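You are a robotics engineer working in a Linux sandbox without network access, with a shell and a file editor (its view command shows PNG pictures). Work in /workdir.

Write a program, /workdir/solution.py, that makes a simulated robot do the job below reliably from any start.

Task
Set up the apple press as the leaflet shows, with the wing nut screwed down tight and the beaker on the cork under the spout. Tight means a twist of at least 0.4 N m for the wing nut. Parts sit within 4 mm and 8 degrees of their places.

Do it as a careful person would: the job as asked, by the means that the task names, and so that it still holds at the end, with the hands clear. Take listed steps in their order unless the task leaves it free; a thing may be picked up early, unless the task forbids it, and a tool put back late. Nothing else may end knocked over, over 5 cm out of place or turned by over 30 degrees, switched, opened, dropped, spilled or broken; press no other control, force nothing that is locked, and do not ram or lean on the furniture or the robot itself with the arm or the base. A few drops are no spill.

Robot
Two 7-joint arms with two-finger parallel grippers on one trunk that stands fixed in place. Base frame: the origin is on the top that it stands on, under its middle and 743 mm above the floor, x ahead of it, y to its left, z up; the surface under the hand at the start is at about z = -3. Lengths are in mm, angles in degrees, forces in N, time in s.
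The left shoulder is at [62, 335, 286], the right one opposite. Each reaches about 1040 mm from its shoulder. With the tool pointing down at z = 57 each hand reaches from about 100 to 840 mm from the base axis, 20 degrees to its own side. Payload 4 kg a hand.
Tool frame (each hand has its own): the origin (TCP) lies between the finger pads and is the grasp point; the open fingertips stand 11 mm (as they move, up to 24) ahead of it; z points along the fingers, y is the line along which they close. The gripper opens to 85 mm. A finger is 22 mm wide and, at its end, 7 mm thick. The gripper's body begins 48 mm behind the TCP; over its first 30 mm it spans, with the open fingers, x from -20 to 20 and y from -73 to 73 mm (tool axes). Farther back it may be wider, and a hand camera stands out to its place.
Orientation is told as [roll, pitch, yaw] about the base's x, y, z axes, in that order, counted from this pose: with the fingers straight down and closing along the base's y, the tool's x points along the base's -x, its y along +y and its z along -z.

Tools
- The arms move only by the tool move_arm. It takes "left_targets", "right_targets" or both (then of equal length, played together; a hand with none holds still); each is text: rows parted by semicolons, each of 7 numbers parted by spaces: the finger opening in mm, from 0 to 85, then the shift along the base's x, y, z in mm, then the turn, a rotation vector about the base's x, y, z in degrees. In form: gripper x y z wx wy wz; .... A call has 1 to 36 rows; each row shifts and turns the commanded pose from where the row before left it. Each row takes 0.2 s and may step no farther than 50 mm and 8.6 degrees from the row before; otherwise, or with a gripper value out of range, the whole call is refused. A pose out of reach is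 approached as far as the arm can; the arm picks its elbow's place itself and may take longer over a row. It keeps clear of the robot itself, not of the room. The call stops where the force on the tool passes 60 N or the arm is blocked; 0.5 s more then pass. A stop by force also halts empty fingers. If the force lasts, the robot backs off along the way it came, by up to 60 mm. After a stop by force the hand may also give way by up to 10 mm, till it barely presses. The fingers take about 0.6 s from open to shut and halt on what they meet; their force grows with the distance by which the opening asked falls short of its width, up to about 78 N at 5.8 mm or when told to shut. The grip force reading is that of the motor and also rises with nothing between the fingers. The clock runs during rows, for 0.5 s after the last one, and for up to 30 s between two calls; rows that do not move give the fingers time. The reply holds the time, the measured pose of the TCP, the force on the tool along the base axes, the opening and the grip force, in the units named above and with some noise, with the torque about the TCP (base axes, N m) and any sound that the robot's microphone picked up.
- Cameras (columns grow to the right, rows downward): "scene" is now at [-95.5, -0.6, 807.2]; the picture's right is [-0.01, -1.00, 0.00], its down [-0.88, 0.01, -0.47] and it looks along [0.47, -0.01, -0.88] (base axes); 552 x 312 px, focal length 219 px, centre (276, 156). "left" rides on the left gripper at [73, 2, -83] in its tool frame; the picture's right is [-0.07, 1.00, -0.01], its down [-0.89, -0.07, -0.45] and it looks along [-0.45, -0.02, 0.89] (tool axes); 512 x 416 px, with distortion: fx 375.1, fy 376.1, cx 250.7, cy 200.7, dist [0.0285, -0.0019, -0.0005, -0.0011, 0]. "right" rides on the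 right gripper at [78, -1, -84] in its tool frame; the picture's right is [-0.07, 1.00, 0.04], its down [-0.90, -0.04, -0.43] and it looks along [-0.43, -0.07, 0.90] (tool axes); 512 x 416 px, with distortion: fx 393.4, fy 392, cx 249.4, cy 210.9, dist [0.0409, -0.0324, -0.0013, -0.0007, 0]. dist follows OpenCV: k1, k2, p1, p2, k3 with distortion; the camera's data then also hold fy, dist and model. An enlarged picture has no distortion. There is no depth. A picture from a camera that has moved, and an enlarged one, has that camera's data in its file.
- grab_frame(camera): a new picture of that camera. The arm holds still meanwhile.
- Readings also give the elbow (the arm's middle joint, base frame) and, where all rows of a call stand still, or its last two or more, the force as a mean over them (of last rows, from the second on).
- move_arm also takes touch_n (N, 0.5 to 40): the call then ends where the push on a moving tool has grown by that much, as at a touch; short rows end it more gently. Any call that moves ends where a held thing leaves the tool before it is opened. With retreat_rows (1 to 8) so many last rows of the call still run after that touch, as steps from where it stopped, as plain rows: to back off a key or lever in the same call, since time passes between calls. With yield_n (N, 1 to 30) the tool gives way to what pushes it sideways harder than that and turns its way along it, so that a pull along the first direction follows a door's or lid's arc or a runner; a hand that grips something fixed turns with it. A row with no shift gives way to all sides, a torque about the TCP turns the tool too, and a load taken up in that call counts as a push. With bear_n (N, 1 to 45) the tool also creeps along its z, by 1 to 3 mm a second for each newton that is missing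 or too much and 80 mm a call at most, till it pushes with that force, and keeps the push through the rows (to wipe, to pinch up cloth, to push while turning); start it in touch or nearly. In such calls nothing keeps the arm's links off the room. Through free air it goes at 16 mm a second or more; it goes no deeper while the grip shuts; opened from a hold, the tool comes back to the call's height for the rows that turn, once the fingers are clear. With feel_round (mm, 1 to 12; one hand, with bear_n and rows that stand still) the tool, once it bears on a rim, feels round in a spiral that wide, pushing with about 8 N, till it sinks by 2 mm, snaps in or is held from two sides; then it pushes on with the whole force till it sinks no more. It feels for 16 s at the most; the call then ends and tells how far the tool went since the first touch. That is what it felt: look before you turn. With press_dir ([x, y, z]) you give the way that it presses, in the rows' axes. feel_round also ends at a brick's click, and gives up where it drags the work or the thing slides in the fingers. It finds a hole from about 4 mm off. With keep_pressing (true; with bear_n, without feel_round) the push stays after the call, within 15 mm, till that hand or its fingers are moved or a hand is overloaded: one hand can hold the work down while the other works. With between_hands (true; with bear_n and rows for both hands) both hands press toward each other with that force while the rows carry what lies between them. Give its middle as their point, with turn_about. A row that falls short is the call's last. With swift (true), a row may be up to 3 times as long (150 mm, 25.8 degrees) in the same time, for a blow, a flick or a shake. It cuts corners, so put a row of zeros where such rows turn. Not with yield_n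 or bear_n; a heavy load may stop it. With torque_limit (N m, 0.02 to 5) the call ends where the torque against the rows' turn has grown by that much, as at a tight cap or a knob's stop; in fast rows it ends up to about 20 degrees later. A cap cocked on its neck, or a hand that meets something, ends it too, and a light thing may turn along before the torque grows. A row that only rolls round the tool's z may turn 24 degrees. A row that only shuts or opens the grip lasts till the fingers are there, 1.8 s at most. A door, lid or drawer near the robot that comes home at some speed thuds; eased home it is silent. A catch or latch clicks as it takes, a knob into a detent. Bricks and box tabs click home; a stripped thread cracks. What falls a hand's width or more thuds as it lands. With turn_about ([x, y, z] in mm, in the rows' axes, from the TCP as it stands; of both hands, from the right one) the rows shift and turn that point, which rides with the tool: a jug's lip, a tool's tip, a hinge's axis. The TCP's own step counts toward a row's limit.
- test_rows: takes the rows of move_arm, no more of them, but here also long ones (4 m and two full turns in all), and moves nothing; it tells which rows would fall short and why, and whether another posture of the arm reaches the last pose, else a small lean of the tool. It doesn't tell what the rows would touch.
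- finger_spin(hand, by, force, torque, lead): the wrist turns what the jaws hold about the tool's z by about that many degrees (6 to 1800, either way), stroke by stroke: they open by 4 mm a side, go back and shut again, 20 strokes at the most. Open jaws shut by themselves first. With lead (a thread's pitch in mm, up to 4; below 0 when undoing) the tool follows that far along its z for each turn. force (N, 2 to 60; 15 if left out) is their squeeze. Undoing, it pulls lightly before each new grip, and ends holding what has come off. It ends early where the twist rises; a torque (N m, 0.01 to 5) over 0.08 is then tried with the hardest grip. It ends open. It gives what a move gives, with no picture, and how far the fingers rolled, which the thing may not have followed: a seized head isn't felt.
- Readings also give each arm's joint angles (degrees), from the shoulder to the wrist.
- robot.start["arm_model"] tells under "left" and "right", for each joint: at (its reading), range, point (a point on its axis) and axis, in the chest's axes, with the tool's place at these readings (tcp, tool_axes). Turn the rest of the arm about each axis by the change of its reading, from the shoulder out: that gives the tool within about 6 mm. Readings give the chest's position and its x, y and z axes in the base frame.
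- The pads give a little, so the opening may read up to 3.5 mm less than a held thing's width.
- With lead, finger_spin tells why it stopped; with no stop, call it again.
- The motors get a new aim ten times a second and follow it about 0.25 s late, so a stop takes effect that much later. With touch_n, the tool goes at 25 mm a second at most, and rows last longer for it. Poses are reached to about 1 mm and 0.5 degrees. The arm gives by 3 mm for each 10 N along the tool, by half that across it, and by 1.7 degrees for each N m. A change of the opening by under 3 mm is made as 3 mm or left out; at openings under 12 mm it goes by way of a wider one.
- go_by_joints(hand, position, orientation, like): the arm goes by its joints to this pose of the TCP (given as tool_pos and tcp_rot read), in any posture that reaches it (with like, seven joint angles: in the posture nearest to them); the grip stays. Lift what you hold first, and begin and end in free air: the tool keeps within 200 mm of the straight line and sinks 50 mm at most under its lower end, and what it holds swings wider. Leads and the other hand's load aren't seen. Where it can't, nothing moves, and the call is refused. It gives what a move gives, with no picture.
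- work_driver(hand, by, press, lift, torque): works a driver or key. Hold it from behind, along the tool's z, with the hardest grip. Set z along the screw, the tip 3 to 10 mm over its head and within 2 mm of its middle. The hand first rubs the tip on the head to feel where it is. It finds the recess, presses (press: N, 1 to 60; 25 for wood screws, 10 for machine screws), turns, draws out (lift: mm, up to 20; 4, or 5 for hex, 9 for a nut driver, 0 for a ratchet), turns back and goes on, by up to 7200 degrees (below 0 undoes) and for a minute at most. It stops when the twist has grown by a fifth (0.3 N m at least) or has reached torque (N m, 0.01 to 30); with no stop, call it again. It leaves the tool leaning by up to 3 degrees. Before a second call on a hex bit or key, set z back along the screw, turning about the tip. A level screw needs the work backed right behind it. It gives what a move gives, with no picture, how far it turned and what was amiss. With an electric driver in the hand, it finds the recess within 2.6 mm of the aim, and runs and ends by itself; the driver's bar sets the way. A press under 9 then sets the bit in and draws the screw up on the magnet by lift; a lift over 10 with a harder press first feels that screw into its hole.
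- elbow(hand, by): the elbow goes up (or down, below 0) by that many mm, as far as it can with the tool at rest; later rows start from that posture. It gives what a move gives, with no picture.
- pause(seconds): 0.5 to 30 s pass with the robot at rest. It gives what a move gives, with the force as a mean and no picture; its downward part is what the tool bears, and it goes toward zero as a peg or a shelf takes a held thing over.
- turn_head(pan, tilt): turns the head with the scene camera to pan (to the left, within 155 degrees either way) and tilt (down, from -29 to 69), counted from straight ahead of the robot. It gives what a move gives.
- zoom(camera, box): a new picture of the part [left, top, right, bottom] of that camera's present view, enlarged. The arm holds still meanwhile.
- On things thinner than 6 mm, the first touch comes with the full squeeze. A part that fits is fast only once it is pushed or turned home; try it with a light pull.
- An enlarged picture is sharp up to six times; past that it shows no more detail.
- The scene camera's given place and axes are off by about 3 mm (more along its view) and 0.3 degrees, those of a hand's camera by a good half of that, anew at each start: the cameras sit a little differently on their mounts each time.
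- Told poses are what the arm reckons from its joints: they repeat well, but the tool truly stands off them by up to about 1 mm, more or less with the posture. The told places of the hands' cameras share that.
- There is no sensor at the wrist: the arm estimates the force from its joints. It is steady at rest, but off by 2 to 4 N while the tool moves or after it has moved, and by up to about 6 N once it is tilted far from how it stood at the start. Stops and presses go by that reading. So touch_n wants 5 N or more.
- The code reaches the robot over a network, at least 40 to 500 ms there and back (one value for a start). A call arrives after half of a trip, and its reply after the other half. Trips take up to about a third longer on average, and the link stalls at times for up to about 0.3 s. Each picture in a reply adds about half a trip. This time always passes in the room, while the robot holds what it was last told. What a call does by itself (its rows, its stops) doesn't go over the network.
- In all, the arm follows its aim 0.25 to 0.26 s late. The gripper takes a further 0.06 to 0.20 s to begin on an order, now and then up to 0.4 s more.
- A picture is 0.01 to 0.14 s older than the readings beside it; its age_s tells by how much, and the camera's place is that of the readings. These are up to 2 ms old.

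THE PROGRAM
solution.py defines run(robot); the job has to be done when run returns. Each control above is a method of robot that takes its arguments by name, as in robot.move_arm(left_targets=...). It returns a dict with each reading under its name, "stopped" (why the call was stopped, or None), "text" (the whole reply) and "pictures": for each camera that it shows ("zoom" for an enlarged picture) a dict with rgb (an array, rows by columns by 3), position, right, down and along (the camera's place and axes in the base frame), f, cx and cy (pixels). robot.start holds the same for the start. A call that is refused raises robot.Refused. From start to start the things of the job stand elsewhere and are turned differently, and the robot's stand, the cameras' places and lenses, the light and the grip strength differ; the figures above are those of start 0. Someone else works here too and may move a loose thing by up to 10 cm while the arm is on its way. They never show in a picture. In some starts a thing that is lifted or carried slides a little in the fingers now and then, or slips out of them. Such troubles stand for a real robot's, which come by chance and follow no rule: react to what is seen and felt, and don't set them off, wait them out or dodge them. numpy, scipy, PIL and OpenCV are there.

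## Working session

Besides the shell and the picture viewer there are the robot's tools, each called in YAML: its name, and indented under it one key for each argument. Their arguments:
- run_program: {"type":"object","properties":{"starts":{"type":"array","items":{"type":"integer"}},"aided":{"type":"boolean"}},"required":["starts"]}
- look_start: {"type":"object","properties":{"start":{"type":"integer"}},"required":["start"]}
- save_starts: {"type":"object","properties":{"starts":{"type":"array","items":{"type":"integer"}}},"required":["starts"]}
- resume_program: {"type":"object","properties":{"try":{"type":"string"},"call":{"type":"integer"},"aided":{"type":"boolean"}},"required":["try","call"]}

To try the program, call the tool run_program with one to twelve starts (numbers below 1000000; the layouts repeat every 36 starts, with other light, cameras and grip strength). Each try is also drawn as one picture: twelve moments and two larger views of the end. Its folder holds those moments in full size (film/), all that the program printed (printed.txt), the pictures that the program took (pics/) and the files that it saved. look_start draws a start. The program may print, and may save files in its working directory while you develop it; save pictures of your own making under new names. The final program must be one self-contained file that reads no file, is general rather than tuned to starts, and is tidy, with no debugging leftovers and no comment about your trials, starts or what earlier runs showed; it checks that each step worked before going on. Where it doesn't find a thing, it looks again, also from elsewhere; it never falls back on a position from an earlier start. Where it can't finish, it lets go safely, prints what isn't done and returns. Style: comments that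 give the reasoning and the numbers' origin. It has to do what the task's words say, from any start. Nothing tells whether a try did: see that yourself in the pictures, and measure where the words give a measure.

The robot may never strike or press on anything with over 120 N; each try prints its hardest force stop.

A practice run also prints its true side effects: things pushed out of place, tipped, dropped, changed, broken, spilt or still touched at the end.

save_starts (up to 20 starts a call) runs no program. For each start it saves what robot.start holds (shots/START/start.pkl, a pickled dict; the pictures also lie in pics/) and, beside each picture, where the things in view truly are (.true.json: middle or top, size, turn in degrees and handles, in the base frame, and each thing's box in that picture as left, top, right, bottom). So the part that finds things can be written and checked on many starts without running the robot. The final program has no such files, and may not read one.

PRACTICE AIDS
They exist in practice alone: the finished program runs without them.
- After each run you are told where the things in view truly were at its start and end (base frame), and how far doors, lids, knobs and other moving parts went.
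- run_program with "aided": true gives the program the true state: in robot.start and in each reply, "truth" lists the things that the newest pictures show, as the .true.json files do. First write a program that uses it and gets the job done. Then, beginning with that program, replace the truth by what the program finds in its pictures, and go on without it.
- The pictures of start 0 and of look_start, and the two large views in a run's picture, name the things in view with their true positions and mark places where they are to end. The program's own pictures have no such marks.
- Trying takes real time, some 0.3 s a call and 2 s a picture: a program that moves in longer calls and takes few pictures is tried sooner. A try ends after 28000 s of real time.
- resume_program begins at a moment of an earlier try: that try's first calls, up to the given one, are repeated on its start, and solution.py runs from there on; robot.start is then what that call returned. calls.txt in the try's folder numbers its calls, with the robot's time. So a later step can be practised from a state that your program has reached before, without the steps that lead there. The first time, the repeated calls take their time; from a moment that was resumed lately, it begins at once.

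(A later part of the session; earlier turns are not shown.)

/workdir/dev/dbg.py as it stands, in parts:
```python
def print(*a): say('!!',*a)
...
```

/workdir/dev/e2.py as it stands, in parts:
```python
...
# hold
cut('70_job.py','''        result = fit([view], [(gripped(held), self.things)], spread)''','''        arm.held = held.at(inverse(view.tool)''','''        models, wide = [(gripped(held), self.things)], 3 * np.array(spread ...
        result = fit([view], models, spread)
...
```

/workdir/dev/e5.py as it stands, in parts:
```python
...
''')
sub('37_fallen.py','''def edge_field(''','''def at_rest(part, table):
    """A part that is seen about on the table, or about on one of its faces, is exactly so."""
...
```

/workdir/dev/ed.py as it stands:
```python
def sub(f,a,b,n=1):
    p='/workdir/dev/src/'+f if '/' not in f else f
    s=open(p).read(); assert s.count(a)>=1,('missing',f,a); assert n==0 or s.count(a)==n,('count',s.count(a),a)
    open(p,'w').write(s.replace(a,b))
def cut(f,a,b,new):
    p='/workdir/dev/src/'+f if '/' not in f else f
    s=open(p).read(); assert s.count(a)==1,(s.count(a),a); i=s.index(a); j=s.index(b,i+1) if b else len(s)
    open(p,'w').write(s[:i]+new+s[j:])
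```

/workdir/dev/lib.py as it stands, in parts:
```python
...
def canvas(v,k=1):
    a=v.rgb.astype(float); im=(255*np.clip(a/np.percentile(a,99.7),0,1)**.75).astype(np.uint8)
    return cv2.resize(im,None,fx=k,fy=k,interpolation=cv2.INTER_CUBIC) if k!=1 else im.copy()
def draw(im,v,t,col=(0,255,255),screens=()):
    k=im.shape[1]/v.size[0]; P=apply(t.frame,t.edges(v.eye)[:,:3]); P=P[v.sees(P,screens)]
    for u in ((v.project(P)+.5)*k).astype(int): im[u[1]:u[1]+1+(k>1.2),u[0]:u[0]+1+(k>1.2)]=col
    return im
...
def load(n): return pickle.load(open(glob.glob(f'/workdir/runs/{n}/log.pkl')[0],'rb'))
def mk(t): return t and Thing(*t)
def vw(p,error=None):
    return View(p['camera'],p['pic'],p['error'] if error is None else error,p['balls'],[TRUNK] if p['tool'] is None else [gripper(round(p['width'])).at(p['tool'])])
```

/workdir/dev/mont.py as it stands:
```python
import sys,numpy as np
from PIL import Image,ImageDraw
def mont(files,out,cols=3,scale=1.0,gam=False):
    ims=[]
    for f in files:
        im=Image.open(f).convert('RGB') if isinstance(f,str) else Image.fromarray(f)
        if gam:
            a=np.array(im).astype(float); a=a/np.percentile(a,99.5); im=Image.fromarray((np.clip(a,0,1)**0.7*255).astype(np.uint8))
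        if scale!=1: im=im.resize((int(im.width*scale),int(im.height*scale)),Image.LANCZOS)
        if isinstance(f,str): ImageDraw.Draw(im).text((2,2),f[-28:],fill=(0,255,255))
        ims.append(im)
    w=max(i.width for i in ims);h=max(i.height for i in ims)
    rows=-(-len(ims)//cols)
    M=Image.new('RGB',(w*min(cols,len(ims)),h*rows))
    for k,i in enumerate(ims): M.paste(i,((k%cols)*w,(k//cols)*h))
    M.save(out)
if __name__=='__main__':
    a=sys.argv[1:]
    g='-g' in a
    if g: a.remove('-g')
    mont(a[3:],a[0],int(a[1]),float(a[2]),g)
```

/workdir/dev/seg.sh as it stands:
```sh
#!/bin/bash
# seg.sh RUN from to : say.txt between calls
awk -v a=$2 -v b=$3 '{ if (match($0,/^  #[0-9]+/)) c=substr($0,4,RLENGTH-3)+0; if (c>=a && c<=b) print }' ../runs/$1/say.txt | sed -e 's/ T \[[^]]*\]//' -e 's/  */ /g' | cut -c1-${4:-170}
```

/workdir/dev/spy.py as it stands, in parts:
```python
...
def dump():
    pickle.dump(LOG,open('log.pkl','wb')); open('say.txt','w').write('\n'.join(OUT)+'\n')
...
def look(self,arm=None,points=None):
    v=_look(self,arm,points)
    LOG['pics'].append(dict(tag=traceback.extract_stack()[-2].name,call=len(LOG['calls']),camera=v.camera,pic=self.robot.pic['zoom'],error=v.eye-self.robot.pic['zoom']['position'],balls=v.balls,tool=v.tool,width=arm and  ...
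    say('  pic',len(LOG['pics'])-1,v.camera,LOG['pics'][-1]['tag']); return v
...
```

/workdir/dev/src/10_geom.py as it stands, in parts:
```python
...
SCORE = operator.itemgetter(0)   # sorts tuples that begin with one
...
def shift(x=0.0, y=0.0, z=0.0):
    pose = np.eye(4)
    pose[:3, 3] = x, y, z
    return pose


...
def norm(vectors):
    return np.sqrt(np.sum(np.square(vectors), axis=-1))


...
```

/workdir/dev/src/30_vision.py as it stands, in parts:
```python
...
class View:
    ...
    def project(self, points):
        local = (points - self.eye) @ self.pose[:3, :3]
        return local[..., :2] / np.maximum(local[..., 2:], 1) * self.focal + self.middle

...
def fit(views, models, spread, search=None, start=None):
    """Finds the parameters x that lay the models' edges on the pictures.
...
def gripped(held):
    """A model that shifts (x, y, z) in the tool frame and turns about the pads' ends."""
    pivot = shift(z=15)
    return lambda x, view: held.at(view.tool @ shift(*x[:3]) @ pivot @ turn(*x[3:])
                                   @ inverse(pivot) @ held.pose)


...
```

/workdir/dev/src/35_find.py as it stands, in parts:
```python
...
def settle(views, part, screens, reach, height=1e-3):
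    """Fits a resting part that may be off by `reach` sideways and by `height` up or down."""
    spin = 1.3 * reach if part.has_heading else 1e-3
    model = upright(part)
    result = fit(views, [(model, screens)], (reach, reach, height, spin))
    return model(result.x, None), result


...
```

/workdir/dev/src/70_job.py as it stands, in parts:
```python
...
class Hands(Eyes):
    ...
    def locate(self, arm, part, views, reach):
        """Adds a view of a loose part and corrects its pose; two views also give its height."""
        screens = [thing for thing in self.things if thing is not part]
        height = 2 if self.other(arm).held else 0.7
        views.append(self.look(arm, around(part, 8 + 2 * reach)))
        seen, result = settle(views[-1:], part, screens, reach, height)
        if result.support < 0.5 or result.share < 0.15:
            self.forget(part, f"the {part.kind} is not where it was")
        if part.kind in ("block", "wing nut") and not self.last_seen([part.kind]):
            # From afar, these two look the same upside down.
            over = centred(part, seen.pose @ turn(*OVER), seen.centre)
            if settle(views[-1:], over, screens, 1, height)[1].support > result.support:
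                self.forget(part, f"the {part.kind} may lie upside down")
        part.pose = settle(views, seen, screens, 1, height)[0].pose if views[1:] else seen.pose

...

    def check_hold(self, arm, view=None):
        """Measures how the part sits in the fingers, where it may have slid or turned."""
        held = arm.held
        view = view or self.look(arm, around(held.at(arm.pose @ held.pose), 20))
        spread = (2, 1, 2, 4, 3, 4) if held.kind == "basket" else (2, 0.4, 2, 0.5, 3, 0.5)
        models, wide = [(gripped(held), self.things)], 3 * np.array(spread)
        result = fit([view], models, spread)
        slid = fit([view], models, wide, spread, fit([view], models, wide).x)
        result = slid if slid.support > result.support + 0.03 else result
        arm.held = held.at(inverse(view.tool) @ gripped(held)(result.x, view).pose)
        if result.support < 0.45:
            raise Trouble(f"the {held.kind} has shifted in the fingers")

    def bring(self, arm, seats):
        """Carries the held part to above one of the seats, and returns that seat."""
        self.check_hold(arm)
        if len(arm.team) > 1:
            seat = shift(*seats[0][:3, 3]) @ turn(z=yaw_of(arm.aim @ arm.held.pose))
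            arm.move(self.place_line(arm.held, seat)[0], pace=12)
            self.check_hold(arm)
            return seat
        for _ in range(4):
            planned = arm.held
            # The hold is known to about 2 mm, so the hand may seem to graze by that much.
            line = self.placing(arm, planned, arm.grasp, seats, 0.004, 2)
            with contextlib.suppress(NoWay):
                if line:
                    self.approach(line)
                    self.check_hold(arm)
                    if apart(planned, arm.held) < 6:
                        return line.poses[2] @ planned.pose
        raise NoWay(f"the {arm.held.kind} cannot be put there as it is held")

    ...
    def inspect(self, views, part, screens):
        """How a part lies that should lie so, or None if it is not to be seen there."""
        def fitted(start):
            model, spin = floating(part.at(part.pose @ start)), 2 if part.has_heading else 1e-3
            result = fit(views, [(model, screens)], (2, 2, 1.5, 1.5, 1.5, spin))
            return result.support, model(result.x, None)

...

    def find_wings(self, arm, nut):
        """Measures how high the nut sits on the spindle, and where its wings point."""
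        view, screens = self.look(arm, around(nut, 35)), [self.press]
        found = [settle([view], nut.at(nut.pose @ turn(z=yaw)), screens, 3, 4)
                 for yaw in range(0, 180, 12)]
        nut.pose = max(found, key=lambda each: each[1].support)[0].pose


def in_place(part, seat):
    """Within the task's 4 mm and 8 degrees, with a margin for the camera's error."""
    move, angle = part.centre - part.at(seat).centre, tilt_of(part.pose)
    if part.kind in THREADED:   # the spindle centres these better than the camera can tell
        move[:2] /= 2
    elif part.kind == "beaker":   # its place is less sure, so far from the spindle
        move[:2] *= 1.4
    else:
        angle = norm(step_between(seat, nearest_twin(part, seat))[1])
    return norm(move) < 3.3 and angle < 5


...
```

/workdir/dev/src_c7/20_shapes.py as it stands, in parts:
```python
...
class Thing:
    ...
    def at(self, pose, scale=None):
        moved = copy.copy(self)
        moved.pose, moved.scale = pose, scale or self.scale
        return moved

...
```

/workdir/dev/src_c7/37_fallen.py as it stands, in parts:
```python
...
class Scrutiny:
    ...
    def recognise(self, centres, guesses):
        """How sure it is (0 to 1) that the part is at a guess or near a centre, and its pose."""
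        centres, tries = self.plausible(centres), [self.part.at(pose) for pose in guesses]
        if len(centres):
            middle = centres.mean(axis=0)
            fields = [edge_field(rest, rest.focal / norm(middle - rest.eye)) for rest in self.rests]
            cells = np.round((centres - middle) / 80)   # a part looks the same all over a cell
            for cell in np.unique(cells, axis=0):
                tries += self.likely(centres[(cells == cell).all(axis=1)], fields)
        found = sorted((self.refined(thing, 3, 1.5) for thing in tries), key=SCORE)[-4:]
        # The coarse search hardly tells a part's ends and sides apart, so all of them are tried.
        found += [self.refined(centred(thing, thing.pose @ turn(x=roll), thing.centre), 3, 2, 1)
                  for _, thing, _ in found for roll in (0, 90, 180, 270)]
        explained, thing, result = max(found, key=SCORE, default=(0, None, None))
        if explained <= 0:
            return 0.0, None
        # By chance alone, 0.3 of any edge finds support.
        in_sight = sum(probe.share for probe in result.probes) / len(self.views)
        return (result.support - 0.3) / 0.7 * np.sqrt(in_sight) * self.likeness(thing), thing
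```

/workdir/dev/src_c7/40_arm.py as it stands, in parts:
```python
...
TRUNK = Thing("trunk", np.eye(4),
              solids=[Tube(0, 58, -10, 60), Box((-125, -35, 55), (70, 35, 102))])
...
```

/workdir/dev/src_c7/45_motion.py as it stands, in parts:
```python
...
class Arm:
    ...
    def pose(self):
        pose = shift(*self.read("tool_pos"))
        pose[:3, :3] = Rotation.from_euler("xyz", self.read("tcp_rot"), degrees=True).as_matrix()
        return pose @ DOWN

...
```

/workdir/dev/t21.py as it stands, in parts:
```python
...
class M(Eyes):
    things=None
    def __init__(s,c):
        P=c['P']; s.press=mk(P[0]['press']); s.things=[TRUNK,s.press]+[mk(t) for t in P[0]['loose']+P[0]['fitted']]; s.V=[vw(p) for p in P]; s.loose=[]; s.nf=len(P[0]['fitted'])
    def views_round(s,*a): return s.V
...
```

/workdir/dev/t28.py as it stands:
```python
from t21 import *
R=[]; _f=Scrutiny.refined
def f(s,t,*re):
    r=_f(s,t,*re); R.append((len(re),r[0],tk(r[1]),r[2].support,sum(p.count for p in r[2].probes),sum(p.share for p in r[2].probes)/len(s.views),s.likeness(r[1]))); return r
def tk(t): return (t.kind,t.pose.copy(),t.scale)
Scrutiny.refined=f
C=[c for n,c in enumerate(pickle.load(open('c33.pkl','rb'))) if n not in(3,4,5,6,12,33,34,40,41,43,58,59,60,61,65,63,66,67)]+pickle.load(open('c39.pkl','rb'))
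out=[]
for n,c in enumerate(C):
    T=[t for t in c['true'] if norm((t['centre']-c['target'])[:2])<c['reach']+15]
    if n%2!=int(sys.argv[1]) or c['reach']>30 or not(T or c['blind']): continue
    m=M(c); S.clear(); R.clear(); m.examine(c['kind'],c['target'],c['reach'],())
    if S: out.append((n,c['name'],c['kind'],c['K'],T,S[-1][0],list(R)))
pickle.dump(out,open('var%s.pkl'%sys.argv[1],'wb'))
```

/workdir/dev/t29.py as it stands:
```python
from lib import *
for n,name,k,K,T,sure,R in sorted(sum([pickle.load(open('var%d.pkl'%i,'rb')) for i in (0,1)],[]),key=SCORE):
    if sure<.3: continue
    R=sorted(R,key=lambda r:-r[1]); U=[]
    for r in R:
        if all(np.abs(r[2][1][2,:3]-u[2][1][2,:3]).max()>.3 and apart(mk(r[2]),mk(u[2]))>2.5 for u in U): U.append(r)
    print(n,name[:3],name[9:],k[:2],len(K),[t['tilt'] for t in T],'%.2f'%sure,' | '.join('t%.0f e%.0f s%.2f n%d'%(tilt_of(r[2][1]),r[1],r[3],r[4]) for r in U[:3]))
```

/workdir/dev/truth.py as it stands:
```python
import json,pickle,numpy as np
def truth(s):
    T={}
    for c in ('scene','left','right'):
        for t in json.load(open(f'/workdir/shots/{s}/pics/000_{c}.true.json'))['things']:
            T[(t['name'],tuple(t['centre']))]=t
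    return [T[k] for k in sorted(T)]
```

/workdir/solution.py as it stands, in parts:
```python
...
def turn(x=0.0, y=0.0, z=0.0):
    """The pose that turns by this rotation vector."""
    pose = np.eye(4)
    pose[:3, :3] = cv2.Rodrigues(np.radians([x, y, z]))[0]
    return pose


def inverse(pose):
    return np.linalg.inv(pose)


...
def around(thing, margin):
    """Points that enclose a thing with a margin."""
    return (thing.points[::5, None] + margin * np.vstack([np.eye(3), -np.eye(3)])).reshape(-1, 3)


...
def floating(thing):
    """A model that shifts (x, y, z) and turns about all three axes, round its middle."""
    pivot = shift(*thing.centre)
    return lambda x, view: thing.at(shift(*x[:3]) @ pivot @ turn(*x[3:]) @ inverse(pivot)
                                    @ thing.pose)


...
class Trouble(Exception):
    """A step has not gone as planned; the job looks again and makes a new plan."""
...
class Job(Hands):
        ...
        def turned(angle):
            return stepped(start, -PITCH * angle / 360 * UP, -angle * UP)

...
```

```bash
cd /workdir/dev; export OMP_NUM_THREADS=1 OPENBLAS_NUM_THREADS=1; sed -i 's/    things=None/    things=leaflet=None/' t21.py; (python3 t28.py 0 & python3 t28.py 1; wait); python3 t29.py
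```

```text
1 033 19 bl 3 [0] 0.83 t1 e179 s0.88 n372 | t92 e127 s0.70 n421 | t90 e118 s0.66 n450
4 033 20 ha 2 [0] 0.89 t0 e205 s0.93 n391 | t83 e0 s0.44 n332 | t81 e0 s0.50 n355
11 033 21 wi 3 [0] 0.70 t1 e193 s0.79 n495 | t179 e116 s0.64 n491 | t92 e44 s0.50 n463
13 033 23 ha 3 [0] 0.57 t0 e177 s0.71 n581 | t84 e0 s0.41 n480 | t82 e-0 s0.38 n516
14 033 23 ha 3 [91] 0.78 t91 e237 s0.85 n531 | t101 e52 s0.51 n487 | t98 e0 s0.48 n444
15 033 23 ha 3 [91] 0.79 t92 e240 s0.86 n528 | t92 e62 s0.53 n507 | t45 e59 s0.51 n562
16 033 23 ha 3 [91] 0.78 t92 e237 s0.86 n526 | t88 e112 s0.63 n513 | t92 e0 s0.49 n467
22 033 23 ha 3 [91] 0.81 t92 e249 s0.87 n533 | t91 e89 s0.60 n496 | t91 e0 s0.53 n492
23 033 24 ha 3 [0] 0.50 t1 e147 s0.66 n584 | t172 e12 s0.43 n386 | t89 e0 s0.41 n493
24 033 24 ha 2 [180] 0.76 t179 e110 s0.85 n252 | t83 e-0 s0.26 n354 | t99 e-0 s0.38 n272
25 033 24 bl 3 [90] 0.71 t90 e145 s0.83 n360 | t1 e113 s0.78 n322 | t179 e85 s0.61 n438
28 033 25 ha 3 [0] 0.49 t3 e143 s0.66 n573 | t86 e0 s0.44 n461 | t89 e0 s0.47 n519
29 033 25 ha 2 [90] 0.57 t90 e96 s0.80 n261 | t63 e22 s0.48 n295 | t7 e15 s0.46 n294
33 033 26 bl 3 [180] 0.68 t178 e183 s0.78 n486 | t2 e104 s0.68 n372 | t91 e85 s0.60 n427
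34 033 27 ha 3 [180] 0.75 t179 e160 s0.85 n365 | t107 e-0 s0.35 n449 | t94 e-0 s0.28 n448
38 033 28 bl 3 [0] 0.68 t1 e138 s0.82 n360 | t89 e86 s0.63 n411 | t179 e68 s0.55 n480
39 033 28 bl 3 [90] 0.77 t91 e183 s0.85 n417 | t0 e121 s0.74 n372 | t179 e99 s0.61 n485
40 033 29 ha 3 [0] 0.71 t0 e229 s0.80 n578 | t79 e0 s0.48 n498 | t89 e0 s0.50 n523
45 033 29 bl 3 [0] 0.73 t0 e156 s0.84 n372 | t91 e112 s0.67 n447 | t90 e103 s0.66 n426
47 033 29 bl 3 [0] 0.58 t2 e115 s0.72 n372 | t178 e82 s0.59 n452 | t103 e81 s0.58 n454
50 034 115 bl 3 [0] 0.78 t0 e167 s0.86 n372 | t90 e106 s0.66 n418 | t90 e97 s0.62 n447
51 034 115 pr 3 [0] 0.67 t0 e222 s0.77 n600 | t87 e-0 s0.28 n520 | t179 e0 s0.72 n453
52 034 119 bl 3 [0] 0.65 t1 e134 s0.77 n372 | t89 e84 s0.60 n420 | t92 e76 s0.57 n450
77 034 139 bl 3 [90] 0.50 t92 e104 s0.66 n413 | t5 e82 s0.63 n372 | t81 e74 s0.58 n442
78 034 139 wi 3 [] 0.55 t180 e143 s0.74 n482 | t6 e67 s0.56 n476 | t76 e22 s0.45 n480
82 034 28 bl 3 [0] 0.59 t1 e121 s0.77 n372 | t86 e77 s0.60 n448 | t92 e73 s0.60 n416
84 034 28 ha 3 [0] 0.82 t0 e266 s0.88 n562 | t83 e0 s0.51 n454 | t91 e0 s0.51 n512
85 034 28 bl 3 [0] 0.48 t1 e104 s0.92 n372 | t89 e71 s0.72 n416 | t91 e60 s0.65 n454
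86 034 28 wi 3 [90] 0.70 t89 e173 s0.80 n438 | t93 e102 s0.65 n423 | t174 e18 s0.44 n452
87 034 32 bl 3 [0] 0.61 t0 e124 s0.76 n372 | t90 e76 s0.59 n444 | t91 e73 s0.58 n426
88 034 32 be 3 [0] 0.73 t1 e252 s0.81 n612 | t179 e152 s0.77 n426 | t86 e54 s0.50 n540
90 034 35 wi 3 [0] 0.53 t1 e133 s0.67 n493 | t176 e71 s0.54 n501 | t95 e13 s0.43 n482
92 038 200 ha 3 [0] 0.70 t1 e225 s0.80 n574 | t93 e0 s0.41 n479 | t84 e0 s0.45 n519
93 038 200 bl 2 [0] 0.73 t1 e103 s0.83 n248 | t90 e62 s0.62 n289 | t91 e60 s0.62 n289
95 038 203 pr 3 [0] 0.70 t0 e236 s0.80 n601 | t99 e-0 s0.33 n492 | t180 e0 s0.74 n446
96 038 203 wi 3 [0] 0.66 t1 e178 s0.77 n488 | t178 e124 s0.67 n486 | t93 e36 s0.48 n467
97 038 204 bl 3 [0] 0.80 t1 e175 s0.90 n372 | t90 e112 s0.67 n448 | t91 e103 s0.66 n427
98 038 204 be 2 [0] 0.67 t1 e151 s0.77 n410 | t179 e104 s0.77 n284 | t93 e23 s0.48 n288
99 038 205 ha 3 [0] 0.57 t1 e185 s0.78 n586 | t75 e0 s0.45 n464 | t89 e0 s0.42 n525
101 038 208 ha 3 [0] 0.68 t1 e229 s0.80 n602 | t79 e0 s0.47 n496 | t171 e-0 s0.25 n384
103 038 208 ha 3 [0] 0.72 t1 e241 s0.83 n588 | t19 e0 s0.50 n536 | t80 e0 s0.44 n495
104 038 208 ha 3 [0] 0.75 t0 e256 s0.86 n590 | t18 e0 s0.56 n557 | t93 e0 s0.43 n471
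105 038 208 ha 3 [0] 0.73 t1 e235 s0.85 n560 | t30 e0 s0.45 n504 | t84 e0 s0.41 n453
107 038 208 bl 2 [0] 0.77 t0 e111 s0.88 n248 | t91 e63 s0.64 n286 | t90 e58 s0.62 n290
108 038 208 pr 3 [0] 0.65 t0 e216 s0.79 n598 | t87 e-0 s0.30 n560 | t180 e0 s0.73 n453
113 038 34 wi 2 [0] 0.67 t1 e120 s0.79 n320 | t179 e63 s0.60 n323 | t157 e32 s0.50 n327
117 038 34 wi 2 [0] 0.68 t1 e120 s0.80 n313 | t25 e55 s0.59 n315 | t89 e21 s0.47 n318
121 038 34 wi 2 [0] 0.68 t1 e119 s0.79 n314 | t90 e16 s0.45 n311 | t90 e9 s0.43 n292
125 038 34 wi 2 [0] 0.64 t2 e109 s0.76 n314 | t179 e85 s0.68 n317 | t87 e33 s0.51 n311
126 038 34 wi 2 [0] 0.64 t4 e112 s0.77 n320 | t179 e77 s0.67 n318 | t86 e19 s0.47 n321
130 038 34 wi 2 [0] 0.63 t1 e107 s0.76 n311 | t178 e59 s0.60 n314 | t91 e14 s0.45 n310
134 038 34 wi 2 [0] 0.55 t2 e92 s0.69 n322 | t178 e58 s0.59 n322 | t88 e22 s0.48 n275
135 038 34 wi 2 [0] 0.65 t1 e113 s0.78 n314 | t93 e30 s0.51 n313 | t91 e25 s0.48 n314
140 038 34 wi 2 [0] 0.61 t1 e102 s0.74 n312 | t178 e51 s0.58 n311 | t88 e15 s0.45 n319
144 038 34 wi 2 [0] 0.63 t2 e108 s0.76 n313 | t85 e23 s0.47 n320 | t86 e7 s0.42 n308
148 038 34 wi 2 [0] 0.60 t1 e102 s0.75 n313 | t179 e49 s0.58 n311 | t90 e17 s0.46 n313
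152 038 34 wi 2 [0] 0.64 t1 e113 s0.77 n321 | t179 e59 s0.59 n324 | t88 e13 s0.44 n317
156 038 34 wi 2 [0] 0.65 t2 e114 s0.76 n321 | t180 e67 s0.62 n321 | t89 e34 s0.51 n328
159 038 34 wi 2 [0] 0.62 t1 e110 s0.78 n320 | t179 e81 s0.68 n318 | t87 e23 s0.49 n293
161 039 361 bl 3 [] 0.65 t89 e158 s0.77 n433 | t1 e104 s0.69 n360 | t179 e65 s0.54 n471
162 039 361 wi 3 [] 0.57 t5 e148 s0.70 n497 | t178 e114 s0.64 n499 | t104 e35 s0.48 n482
163 039 364 wi 3 [] 0.61 t0 e159 s0.73 n486 | t179 e103 s0.62 n485 | t95 e13 s0.43 n478
164 039 371 bl 2 [] 0.86 t0 e126 s0.93 n248 | t90 e82 s0.70 n285 | t89 e81 s0.69 n291
165 039 371 ha 3 [] 0.84 t180 e198 s0.90 n405 | t97 e-0 s0.34 n445 | t96 e-0 s0.35 n478
166 039 371 bl 3 [] 0.78 t1 e162 s0.89 n360 | t89 e112 s0.69 n423 | t91 e95 s0.64 n433
167 039 391 bl 2 [] 0.60 t89 e99 s0.73 n309 | t2 e98 s0.87 n212 | t88 e73 s0.65 n295
168 039 391 bl 3 [] 0.77 t1 e165 s0.88 n372 | t91 e122 s0.69 n446 | t91 e115 s0.70 n421
169 039 395 ha 3 [] 0.70 t1 e219 s0.80 n559 | t92 e-0 s0.40 n495 | t94 e-0 s0.40 n512
170 039 395 bl 3 [] 0.71 t1 e150 s0.84 n372 | t90 e84 s0.62 n421 | t91 e78 s0.59 n448
```

```bash
cd /workdir/dev; python3 - <<'E'
from ed import *
sub('37_fallen.py','''        explained, thing, result = max(found, key=SCORE, default=(0, None, None))
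''','''        # A face with more edges explains more by chance, so how well they fit counts as well.
        explained, thing, result = max(found, key=lambda each: each[0] * each[2].support ** 2,
                                       default=(0, None, None))
''')
E
./seg.sh 039_start371 110 143 130 | grep -v "^ pic" | head -50; echo ...; ./seg.sh 039_start371 278 311 150 | grep -v "^ pic"
```

```text
 #110 t318 mo r [150.9 13.9 156.6] F [-1.1 0.7 0.5] w 20.8 61.1 
>hold x [-1. 0. 0. -0.3 -0.3 -0. ] sup 0.90 sh 0.69 
 #112 t323 go r [232.3 -42.8 308.4] F [ 0.8 -1. 0.8] w 20.8 60.5 
 #113 t328 go r [451.2 -35.9 350.7] F [0.8 0. 0.4] w 20.8 61.2 
>hold x [ 0.1 -0. 0.2 -0.2 -0.1 0. ] sup 0.90 sh 0.69 
 #115 t330 mo r [451.4 -35.9 351.9] F [ 1.1 -0.2 0.2] w 20.8 60.3 
 #116 t336 mo r [451.5 -35.8 211.1] F [ 0.8 -0.3 1.7] w 20.8 60.7 
>hold x [ 0.2 -0.1 -0.2 -0.1 -0.5 0.1] sup 0.89 sh 0.64 
>lineup [ 0.3 -2.2] x [ 0.4 1. 0.2 -0. ] sup 0.72 sh 0.72
 #118 t340 mo r [451.4 -33.9 185.8] F [-0.2 -1.6 7. ] w 20.8 60.3 
>short -0.8
 #119 t341 mo r [451.8 -34. 185.9] F [-1.5 -0.4 7. ] w 20.8 60.4 
 #120 t343 mo r [451.9 -33.9 185.8] F [ 0.2 -0.3 1.4] w 25.6 0.0 
 #121 t346 mo r [429. -34.5 300.7] F [ 1.5 -1.9 1.7] w 25.6 0.0 
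>inspect [ 0.2 2.1 -0.7] | seat 
@ 122 ==== half-moon
>search [] [('ha', 78, 142), ('bl', 583, 147), ('bl', 917, 31), ('wi', 711, 56), ('pr', 234, -61), ('be', 722, -65), ('bl', 605, -
 #123 t352 go r [ 261.9 -453.9 277.3] F [ 0.7 -0.2 1.5] w 25.6 0.1 
 #124 t357 go l [286.3 320.5 291.9] F [-1. 1.7 -1.5] w 18.1 0.1 
!! Trying again, as the arms cannot pass each other.
@ 124 == recheck
 #125 t361 go r [456.1 -18.2 325. ] F [ 2.1 -0.5 2.4] w 25.6 0.0 
 #127 t368 go r [495.3 -12.1 326. ] F [-0.9 0.8 0.8] w 25.6 0.1 
 #129 t374 go r [495.9 -47.5 325.8] F [0.3 0.7 1. ] w 25.6 0.1 
>inspect [ 0.1 2.2 -1.4] | seat 
>recheck 3
@ 130 ==== half-moon
>search [] [('ha', 78, 142), ('bl', 583, 147), ('bl', 917, 31), ('wi', 711, 56), ('pr', 234, -61), ('be', 722, -65), ('bl', 605, -
 #131 t379 go r [155.3 62.8 360.9] F [0.2 0.4 2.2] w 25.6 0.0 
 #132 t383 go r [ 71.4 105.1 130.9] F [-0.4 1.2 1.2] w 25.6 0.1 
>take half-moon [ 78.3 143. 10.7] right g2.1 c4.9 w20.7 lean 8
 #133 t384 mo r [ 71.7 105.2 131.1] F [-0.4 1.2 1.2] w 42.4 0.1 
>locate x [-1.9 1.6 -0.3 -0.2] sup 0.89 sh 1.00 
 #135 t389 mo r [ 70.6 119.3 46.3] F [-0.5 0.7 1.6] w 42.4 0.0 
>locate x [ 0.1 0.1 -0.1 0. ] sup 0.87 sh 1.00 
 #137 t391 mo r [ 70.8 118.7 40.8] F [-0.8 1.1 0.6] w 42.4 0.1 
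 #138 t393 mo r [ 70.9 118.7 40.9] F [-0.7 1. 0.8] w 25.6 0.0 
 #139 t394 mo r [ 70.9 118.7 40.9] F [-0.5 0.8 1. ] w 20.8 60.8 
 #140 t397 mo r [ 70.6 118.3 146.4] F [-0.4 0.9 -0.1] w 20.8 60.4 
>hold x [-0.4 -0. -0.4 0.5 0.2 -0.2] sup 0.89 sh 0.88 
 #142 t401 go r [261.6 85.8 319.3] F [0.3 0.5 5.1] w 0.0 48.3 stopped (right hand): the held thing left the tool; the commanded po
!! Trying again, as the right arm did not get there: stopped (right hand): the held thing left the tool; the commanded pose is now
 #143 t402 mo r [259.8 86.1 316.3] F [0. 1.7 1.8] w 0.0 48.7 
...
 #278 t758 mo l [906.7 45.7 35.6] F [0.3 1.2 1.5] w 85.3 0.0 
>locate x [-0. 0.1 -0.3 -0. ] sup 0.93 sh 1.00 
 #280 t761 mo l [907.5 44.9 31.1] F [0.7 0.1 2.4] w 85.3 0.1 
 #281 t762 mo l [907.5 45.2 30.7] F [1.1 0. 1. ] w 26.0 0.4 
 #282 t764 mo l [907.6 45.3 31.2] F [1.4 0.4 2.4] w 20.8 60.6 
 #283 t767 mo l [907.5 45.4 136. ] F [1.8 1.6 2.2] w 20.8 60.5 
>hold x [-1.5 -0.2 1.8 0.2 2. -0.2] sup 0.68 sh 0.97 
 #285 t777 go l [575.2 289.9 416.8] F [-0.4 0. -0.4] w 20.8 60.7 
 #286 t782 go l [237.8 129. 136.5] F [-0.9 0.6 -1.7] w 20.8 61.0 
>hold x [-0.9 0.2 3.9 -0. -0.6 -0. ] sup 0.72 sh 1.00 
 #288 t784 mo l [240.3 128.3 139.8] F [-0.7 2.2 -3.6] w 20.8 60.3 
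 #289 t792 mo l [240.5 129.2 37.2] F [-0.6 1.3 -1.4] w 20.8 61.3 
 #290 t794 mo l [240.4 128.9 32.7] F [1. 2.5 1.9] w 20.8 61.3 
>short -2.7
 #291 t796 mo l [240.3 129. 32.6] F [ 0.2 1.8 -2.8] w 26.5 0.1 
 #292 t799 mo l [318.3 128.7 123.1] F [-0.5 0.1 -4.1] w 26.5 0.2 
 #293 t804 go l [315.6 253.1 349.5] F [ 1.8 -1.1 0.8] w 26.5 0.2 
 #294 t807 go r [331.7 5.5 310.2] F [ 0.5 -0.9 2. ] w 26.5 0.0 
 #295 t810 go r [179.1 128.7 119.8] F [ 0.1 -0.6 1.6] w 26.5 0.0 
>take block [217.1 128.8 8.9] right g0.0 c0.7 w20.7 lean 8
 #296 t812 mo r [179.1 128.6 119.7] F [ 0.2 -0.8 1.4] w 42.4 0.1 
>locate x [-0. -0.1 -0. -0.1] sup 0.46 sh 1.00 
 #298 t817 mo r [190.9 128.5 35.6] F [ 0.9 -1.3 2.5] w 42.4 0.0 
>locate x [ 0.1 0. -0.3 0. ] sup 0.59 sh 1.00 
 #300 t819 mo r [191.4 128.9 29.5] F [ 1.5 -1.2 1.8] w 42.4 0.1 
 #301 t821 mo r [191.4 128.9 29.7] F [ 1.6 -1.2 1.8] w 25.2 0.1 
 #302 t822 mo r [191.6 129. 29.9] F [ 1.1 -1.7 2.1] w 20.8 60.4 
 #303 t826 mo r [192. 129.2 134.8] F [0.2 0.2 1.2] w 20.8 60.7 
>hold x [-19.1 -0.6 -8.2 -0.3 -9.5 0.7] sup 0.84 sh 0.76 
!! Trying again, as the block cannot be put there as it is held.
 #305 t828 mo r [191.9 129.3 134.6] F [0.3 0.3 1.5] w 20.8 60.4 
>hold x [-3.6 -0.1 -2.3 -0. 0.3 0.2] sup 0.89 sh 0.69 
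 #307 t831 go r [213.8 128.2 132. ] F [-0.1 -1.6 1. ] w 20.8 60.4 
>hold x [ 0.3 -0.1 -1. 0.1 -0.1 0.1] sup 0.89 sh 0.70 
 #309 t833 mo r [213.8 128.1 132.1] F [-0.2 -1.5 1.1] w 20.8 60.6 
 #310 t836 mo r [214. 128.6 96.9] F [ 1.3 -0.2 2.1] w 0.0 43.9 stopped in row 13 (right hand): the held thing left the tool; the commanded pose is now
!! Trying again, as the right arm was stopped: stopped in row 13 (right hand): the held thing left the tool; the commanded pose is now the measured on
 #311 t838 mo r [213.9 128.8 97.2] F [ 1.3 -0.2 2.1] w 0.0 43.8 
```

```bash
cd /workdir/dev; ./seg.sh 039_start371 283 305 150 | grep "^ pic" | tr '\n' ';'; cat > v3.py <<'E'
from lib import *
# pictures with the believed parts drawn in
r=sys.argv[1]; L=load(r); ims=[]
for k in map(int,sys.argv[2:]):
    p=L['pics'][k]; V=vw(p); im=canvas(V)
    for t in p['loose']+p['fitted']: draw(im,V,mk(t))
    if p['held']: draw(im,V,mk(p['held']).at(p['tool']@p['held'][1]),(255,0,255))
    f=min(300/im.shape[0],390/im.shape[1]); ims.append(cv2.resize(im,None,fx=f,fy=f,interpolation=cv2.INTER_AREA))
mont(ims,'v.png',3)
E
python3 v3.py 039_start371 $(./seg.sh 039_start371 283 305 150 | grep "^ pic" | awk '{print $2}')
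```

```text
 pic 90 left check_hold; pic 91 left check_hold; pic 92 right locate; pic 93 right locate; pic 94 right check_hold; pic 95 right check_hold;
```

View /workdir/dev/v.png

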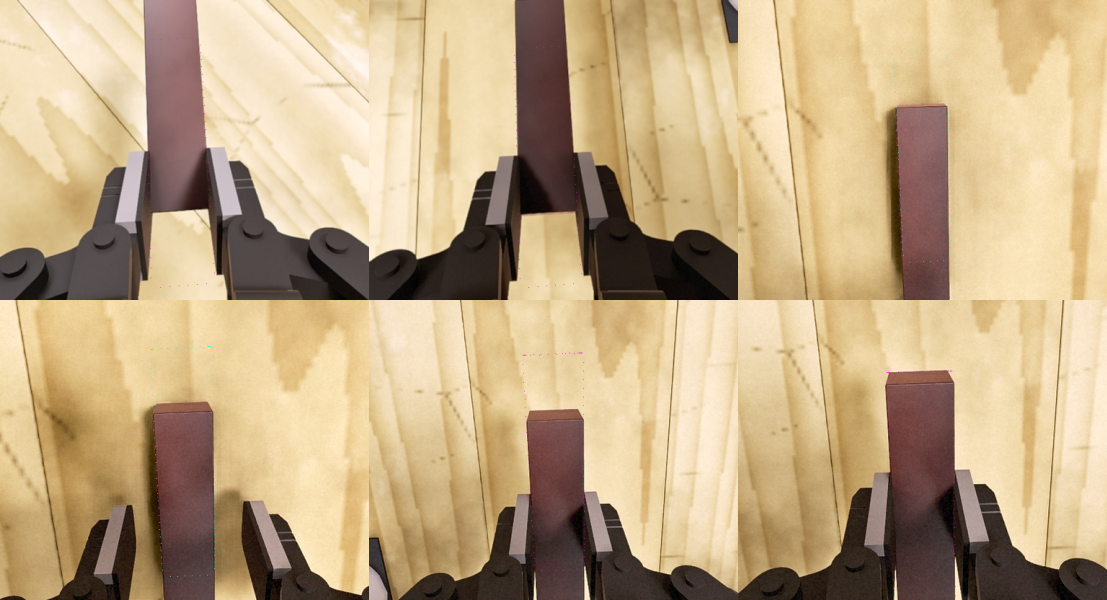

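```bash
cd /workdir/dev; export OMP_NUM_THREADS=1 OPENBLAS_NUM_THREADS=1; cat > t30.py <<'E'
from lib import *
out=[]
for n,d in enumerate(sorted(glob.glob('/workdir/runs/03[489]_*'))):
    if n%2!=int(sys.argv[1]): continue
    L=pickle.load(open(d+'/log.pkl','rb'))
    for k,p in enumerate(L['pics']):
        things=[TRUNK]+[mk(t) for t in [p['press']]+p['loose']+p['fitted'] if t]
        if p['tag'] in('check_hold','line_up') and p['held'][0]=='block':
            V=vw(p); V.tool=p['tool']; held=mk(p['held']); spread=(2,.4,2,.5,3,.5)
            def f(h):
                r=fit([V],[(gripped(h),things)],spread,(4,.4,2,.5,3,.5)); return r.support,r.share,sum(q.count for q in r.probes)
            R=[f(held.at(held.pose@shift(s))) for s in (0,-30,-20,-10,10,20,30)]
        elif p['tag']=='locate':
            V=vw(p); c=[t for t in things[2:2+len(p['loose'])]]
            if not c: continue
            part=min(c,key=lambda t:norm(V.project(t.centre)-V.size/2))
            if part.kind!='block' or norm(part.centre-p['tool'][:3,3])>170: continue
            sc=[t for t in things if t is not part]
            def f(h):
                r=settle([V],h,sc,4,.7)[1]; return r.support,r.share,sum(q.count for q in r.probes)
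            R=[f(part.at(part.pose@shift(s))) for s in (0,-30,-20,-10,10,20,30)]
        else: continue
        out.append((d[14:],k,p['tag'],np.array(R)))
pickle.dump(out,open('sl%s.pkl'%sys.argv[1],'wb'))
E
time (python3 t30.py 0 & python3 t30.py 1; wait); python3 - <<'E'
import pickle,numpy as np
np.set_printoptions(suppress=True,precision=2,linewidth=170)
A=sum([pickle.load(open('/workdir/dev/sl%d.pkl'%i,'rb')) for i in (0,1)],[])
for tag in('check_hold','line_up','locate'):
    B=[a for a in A if a[2]==tag]; g=np.array([a[3][1:,0].max()-a[3][0,0] for a in B])
    print(tag,len(B),np.percentile([a[3][0,0] for a in B],[0,2,10,50]),np.percentile(g,[50,90,98,100]))
    for a,x in zip(B,g):
        if x>.03: print('  ',a[0],a[1],a[3][:,0],a[3][:,1])
E
```

```text
check_hold 313 [0.49 0.72 0.87 0.92] [-0.03  0.    0.03  0.42]
   034_start139 77 [0.58 0.52 0.53 0.61 0.39 0.44 0.41] [0.87 0.72 0.76 0.79 0.9  0.78 0.7 ]
   034_start28 89 [0.9  0.82 0.79 0.94 0.73 0.7  0.66] [1.   0.79 0.97 0.91 0.94 1.   0.9 ]
   039_start371 90 [0.68 0.92 0.92 0.74 0.7  0.65 0.6 ] [0.99 0.85 0.85 0.87 0.74 0.76 0.66]
   039_start371 91 [0.68 0.91 0.92 0.74 0.68 0.63 0.59] [1.   0.93 0.93 1.   0.87 0.65 0.66]
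   039_start371 94 [0.49 0.53 0.56 0.54 0.56 0.91 0.75] [1.   0.81 0.9  1.   1.   0.88 0.85]
   034_start155 69 [0.81 0.83 0.86 0.81 0.76 0.74 0.66] [0.69 0.79 0.89 0.77 0.6  0.5  0.4 ]
line_up 140 [0.87 0.88 0.89 0.92] [-0.05 -0.    0.01  0.02]
locate 318 [0.1  0.59 0.92 0.96] [-0.01  0.    0.02  0.37]
   034_start32 55 [0.21 0.25 0.16 0.16 0.15 0.13 0.14] [1.   0.67 0.9  0.99 1.   0.81 0.75]
   038_start204 56 [0.27 0.27 0.3  0.25 0.28 0.25 0.19] [1.   0.76 0.8  1.   1.   0.78 0.71]
   038_start211 69 [0.36 0.23 0.24 0.31 0.4  0.44 0.47] [1.   0.69 0.85 0.77 0.91 0.79 0.65]
   039_start371 92 [0.66 0.78 0.94 0.71 0.61 0.52 0.48] [1.   0.86 0.91 1.   1.   0.9  0.82]
   039_start371 93 [0.55 0.81 0.92 0.61 0.6  0.58 0.52] [1.   0.84 0.86 0.98 1.   0.9  0.79]
   034_start119 111 [0.1  0.29 0.12 0.13 0.07 0.1  0.13] [1.   0.77 0.92 0.97 0.95 0.79 0.78]
   039_start391 54 [0.22 0.26 0.24 0.21 0.23 0.24 0.14] [1.   0.74 0.75 0.91 0.85 0.85 0.72]
real	0m59.595s
user	1m52.418s
sys	0m2.100s
```

```bash
cd /workdir/dev; python3 - <<'E'
from ed import *
sub('70_job.py','''        seen, result = settle(views[-1:], part, screens, reach, height)
''','''        seen, result = sliding(lambda guess: settle(views[-1:], guess, screens, reach, height), part)
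''')
cut('70_job.py','''    def check_hold(self''','''    def bring(''','''    def check_hold(self, arm, view=None):
        """Measures how the part sits in the fingers, where it may have slid or turned."""
        def fitted(guess):
            models, wide = [(gripped(guess), self.things)], 3 * np.array(spread)
            near = fit([view], models, spread)
            far = fit([view], models, wide, spread, fit([view], models, wide).x)
            best = far if far.support > near.support + 0.03 else near
            return gripped(guess)(best.x, view), best

        view = view or self.look(arm, around(arm.held.at(arm.pose @ arm.held.pose), 20))
        # Flat pads let a part slide and turn in their plane alone; the basket's wall is curved.
        spread = (2, 1, 2, 4, 3, 4) if arm.held.kind == "basket" else (2, 0.4, 2, 0.5, 3, 0.5)
        seen, result = sliding(fitted, arm.held)
        arm.held = seen.at(inverse(view.tool) @ seen.pose)
        if result.support < 0.45:
            raise Trouble(f"the {seen.kind} has shifted in the fingers")

''')
cut('70_job.py','''        def fitted(start):''','''    def find_wings(''','''        def fitted(guess):
            model, spin = floating(guess), 2 if part.has_heading else 1e-3
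            best = fit(views, [(model, screens)], (2, 2, 1.5, 1.5, 1.5, spin))
            return model(best.x, None), best

        seen, result = sliding(fitted, part, 0.04)
        return seen if result.support > 0.5 else None

''')
sub('70_job.py','''def in_place(part, seat):''','''def sliding(fitted, part, margin=0.1):
    """What fitted() makes of the part, unless it gets clearly more support from a slid one.

    Most edges still fit if a block has slid along itself, or a half-moon round its own rim.
    """
    seen, result = fitted(part)
    if part.kind in ("half-moon", "block") and result.support + margin < 0.95:
        slides = [shift(step) if part.kind == "block" else turn(z=step)
                  for step in (-30, -20, -10, 10, 20, 30)]
        slid, other = max((fitted(part.at(part.pose @ slide)) for slide in slides),
                          key=lambda each: each[1].support)
        if other.support > result.support + margin:
            return slid, other
    return seen, result


def in_place(part, seat):''')
sub('70_job.py','''        seen, result = sliding(lambda guess: settle(views[-1:], guess, screens, reach, height), part)
''','''        seen, result = sliding(lambda each: settle(views[-1:], each, screens, reach, height), part)
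''')
E
./build.sh; awk 'length>100{print FILENAME": "FNR}' ../solution.py; ./build.sh aid.py spy.py dbg.py
```

```text
(no output)
```

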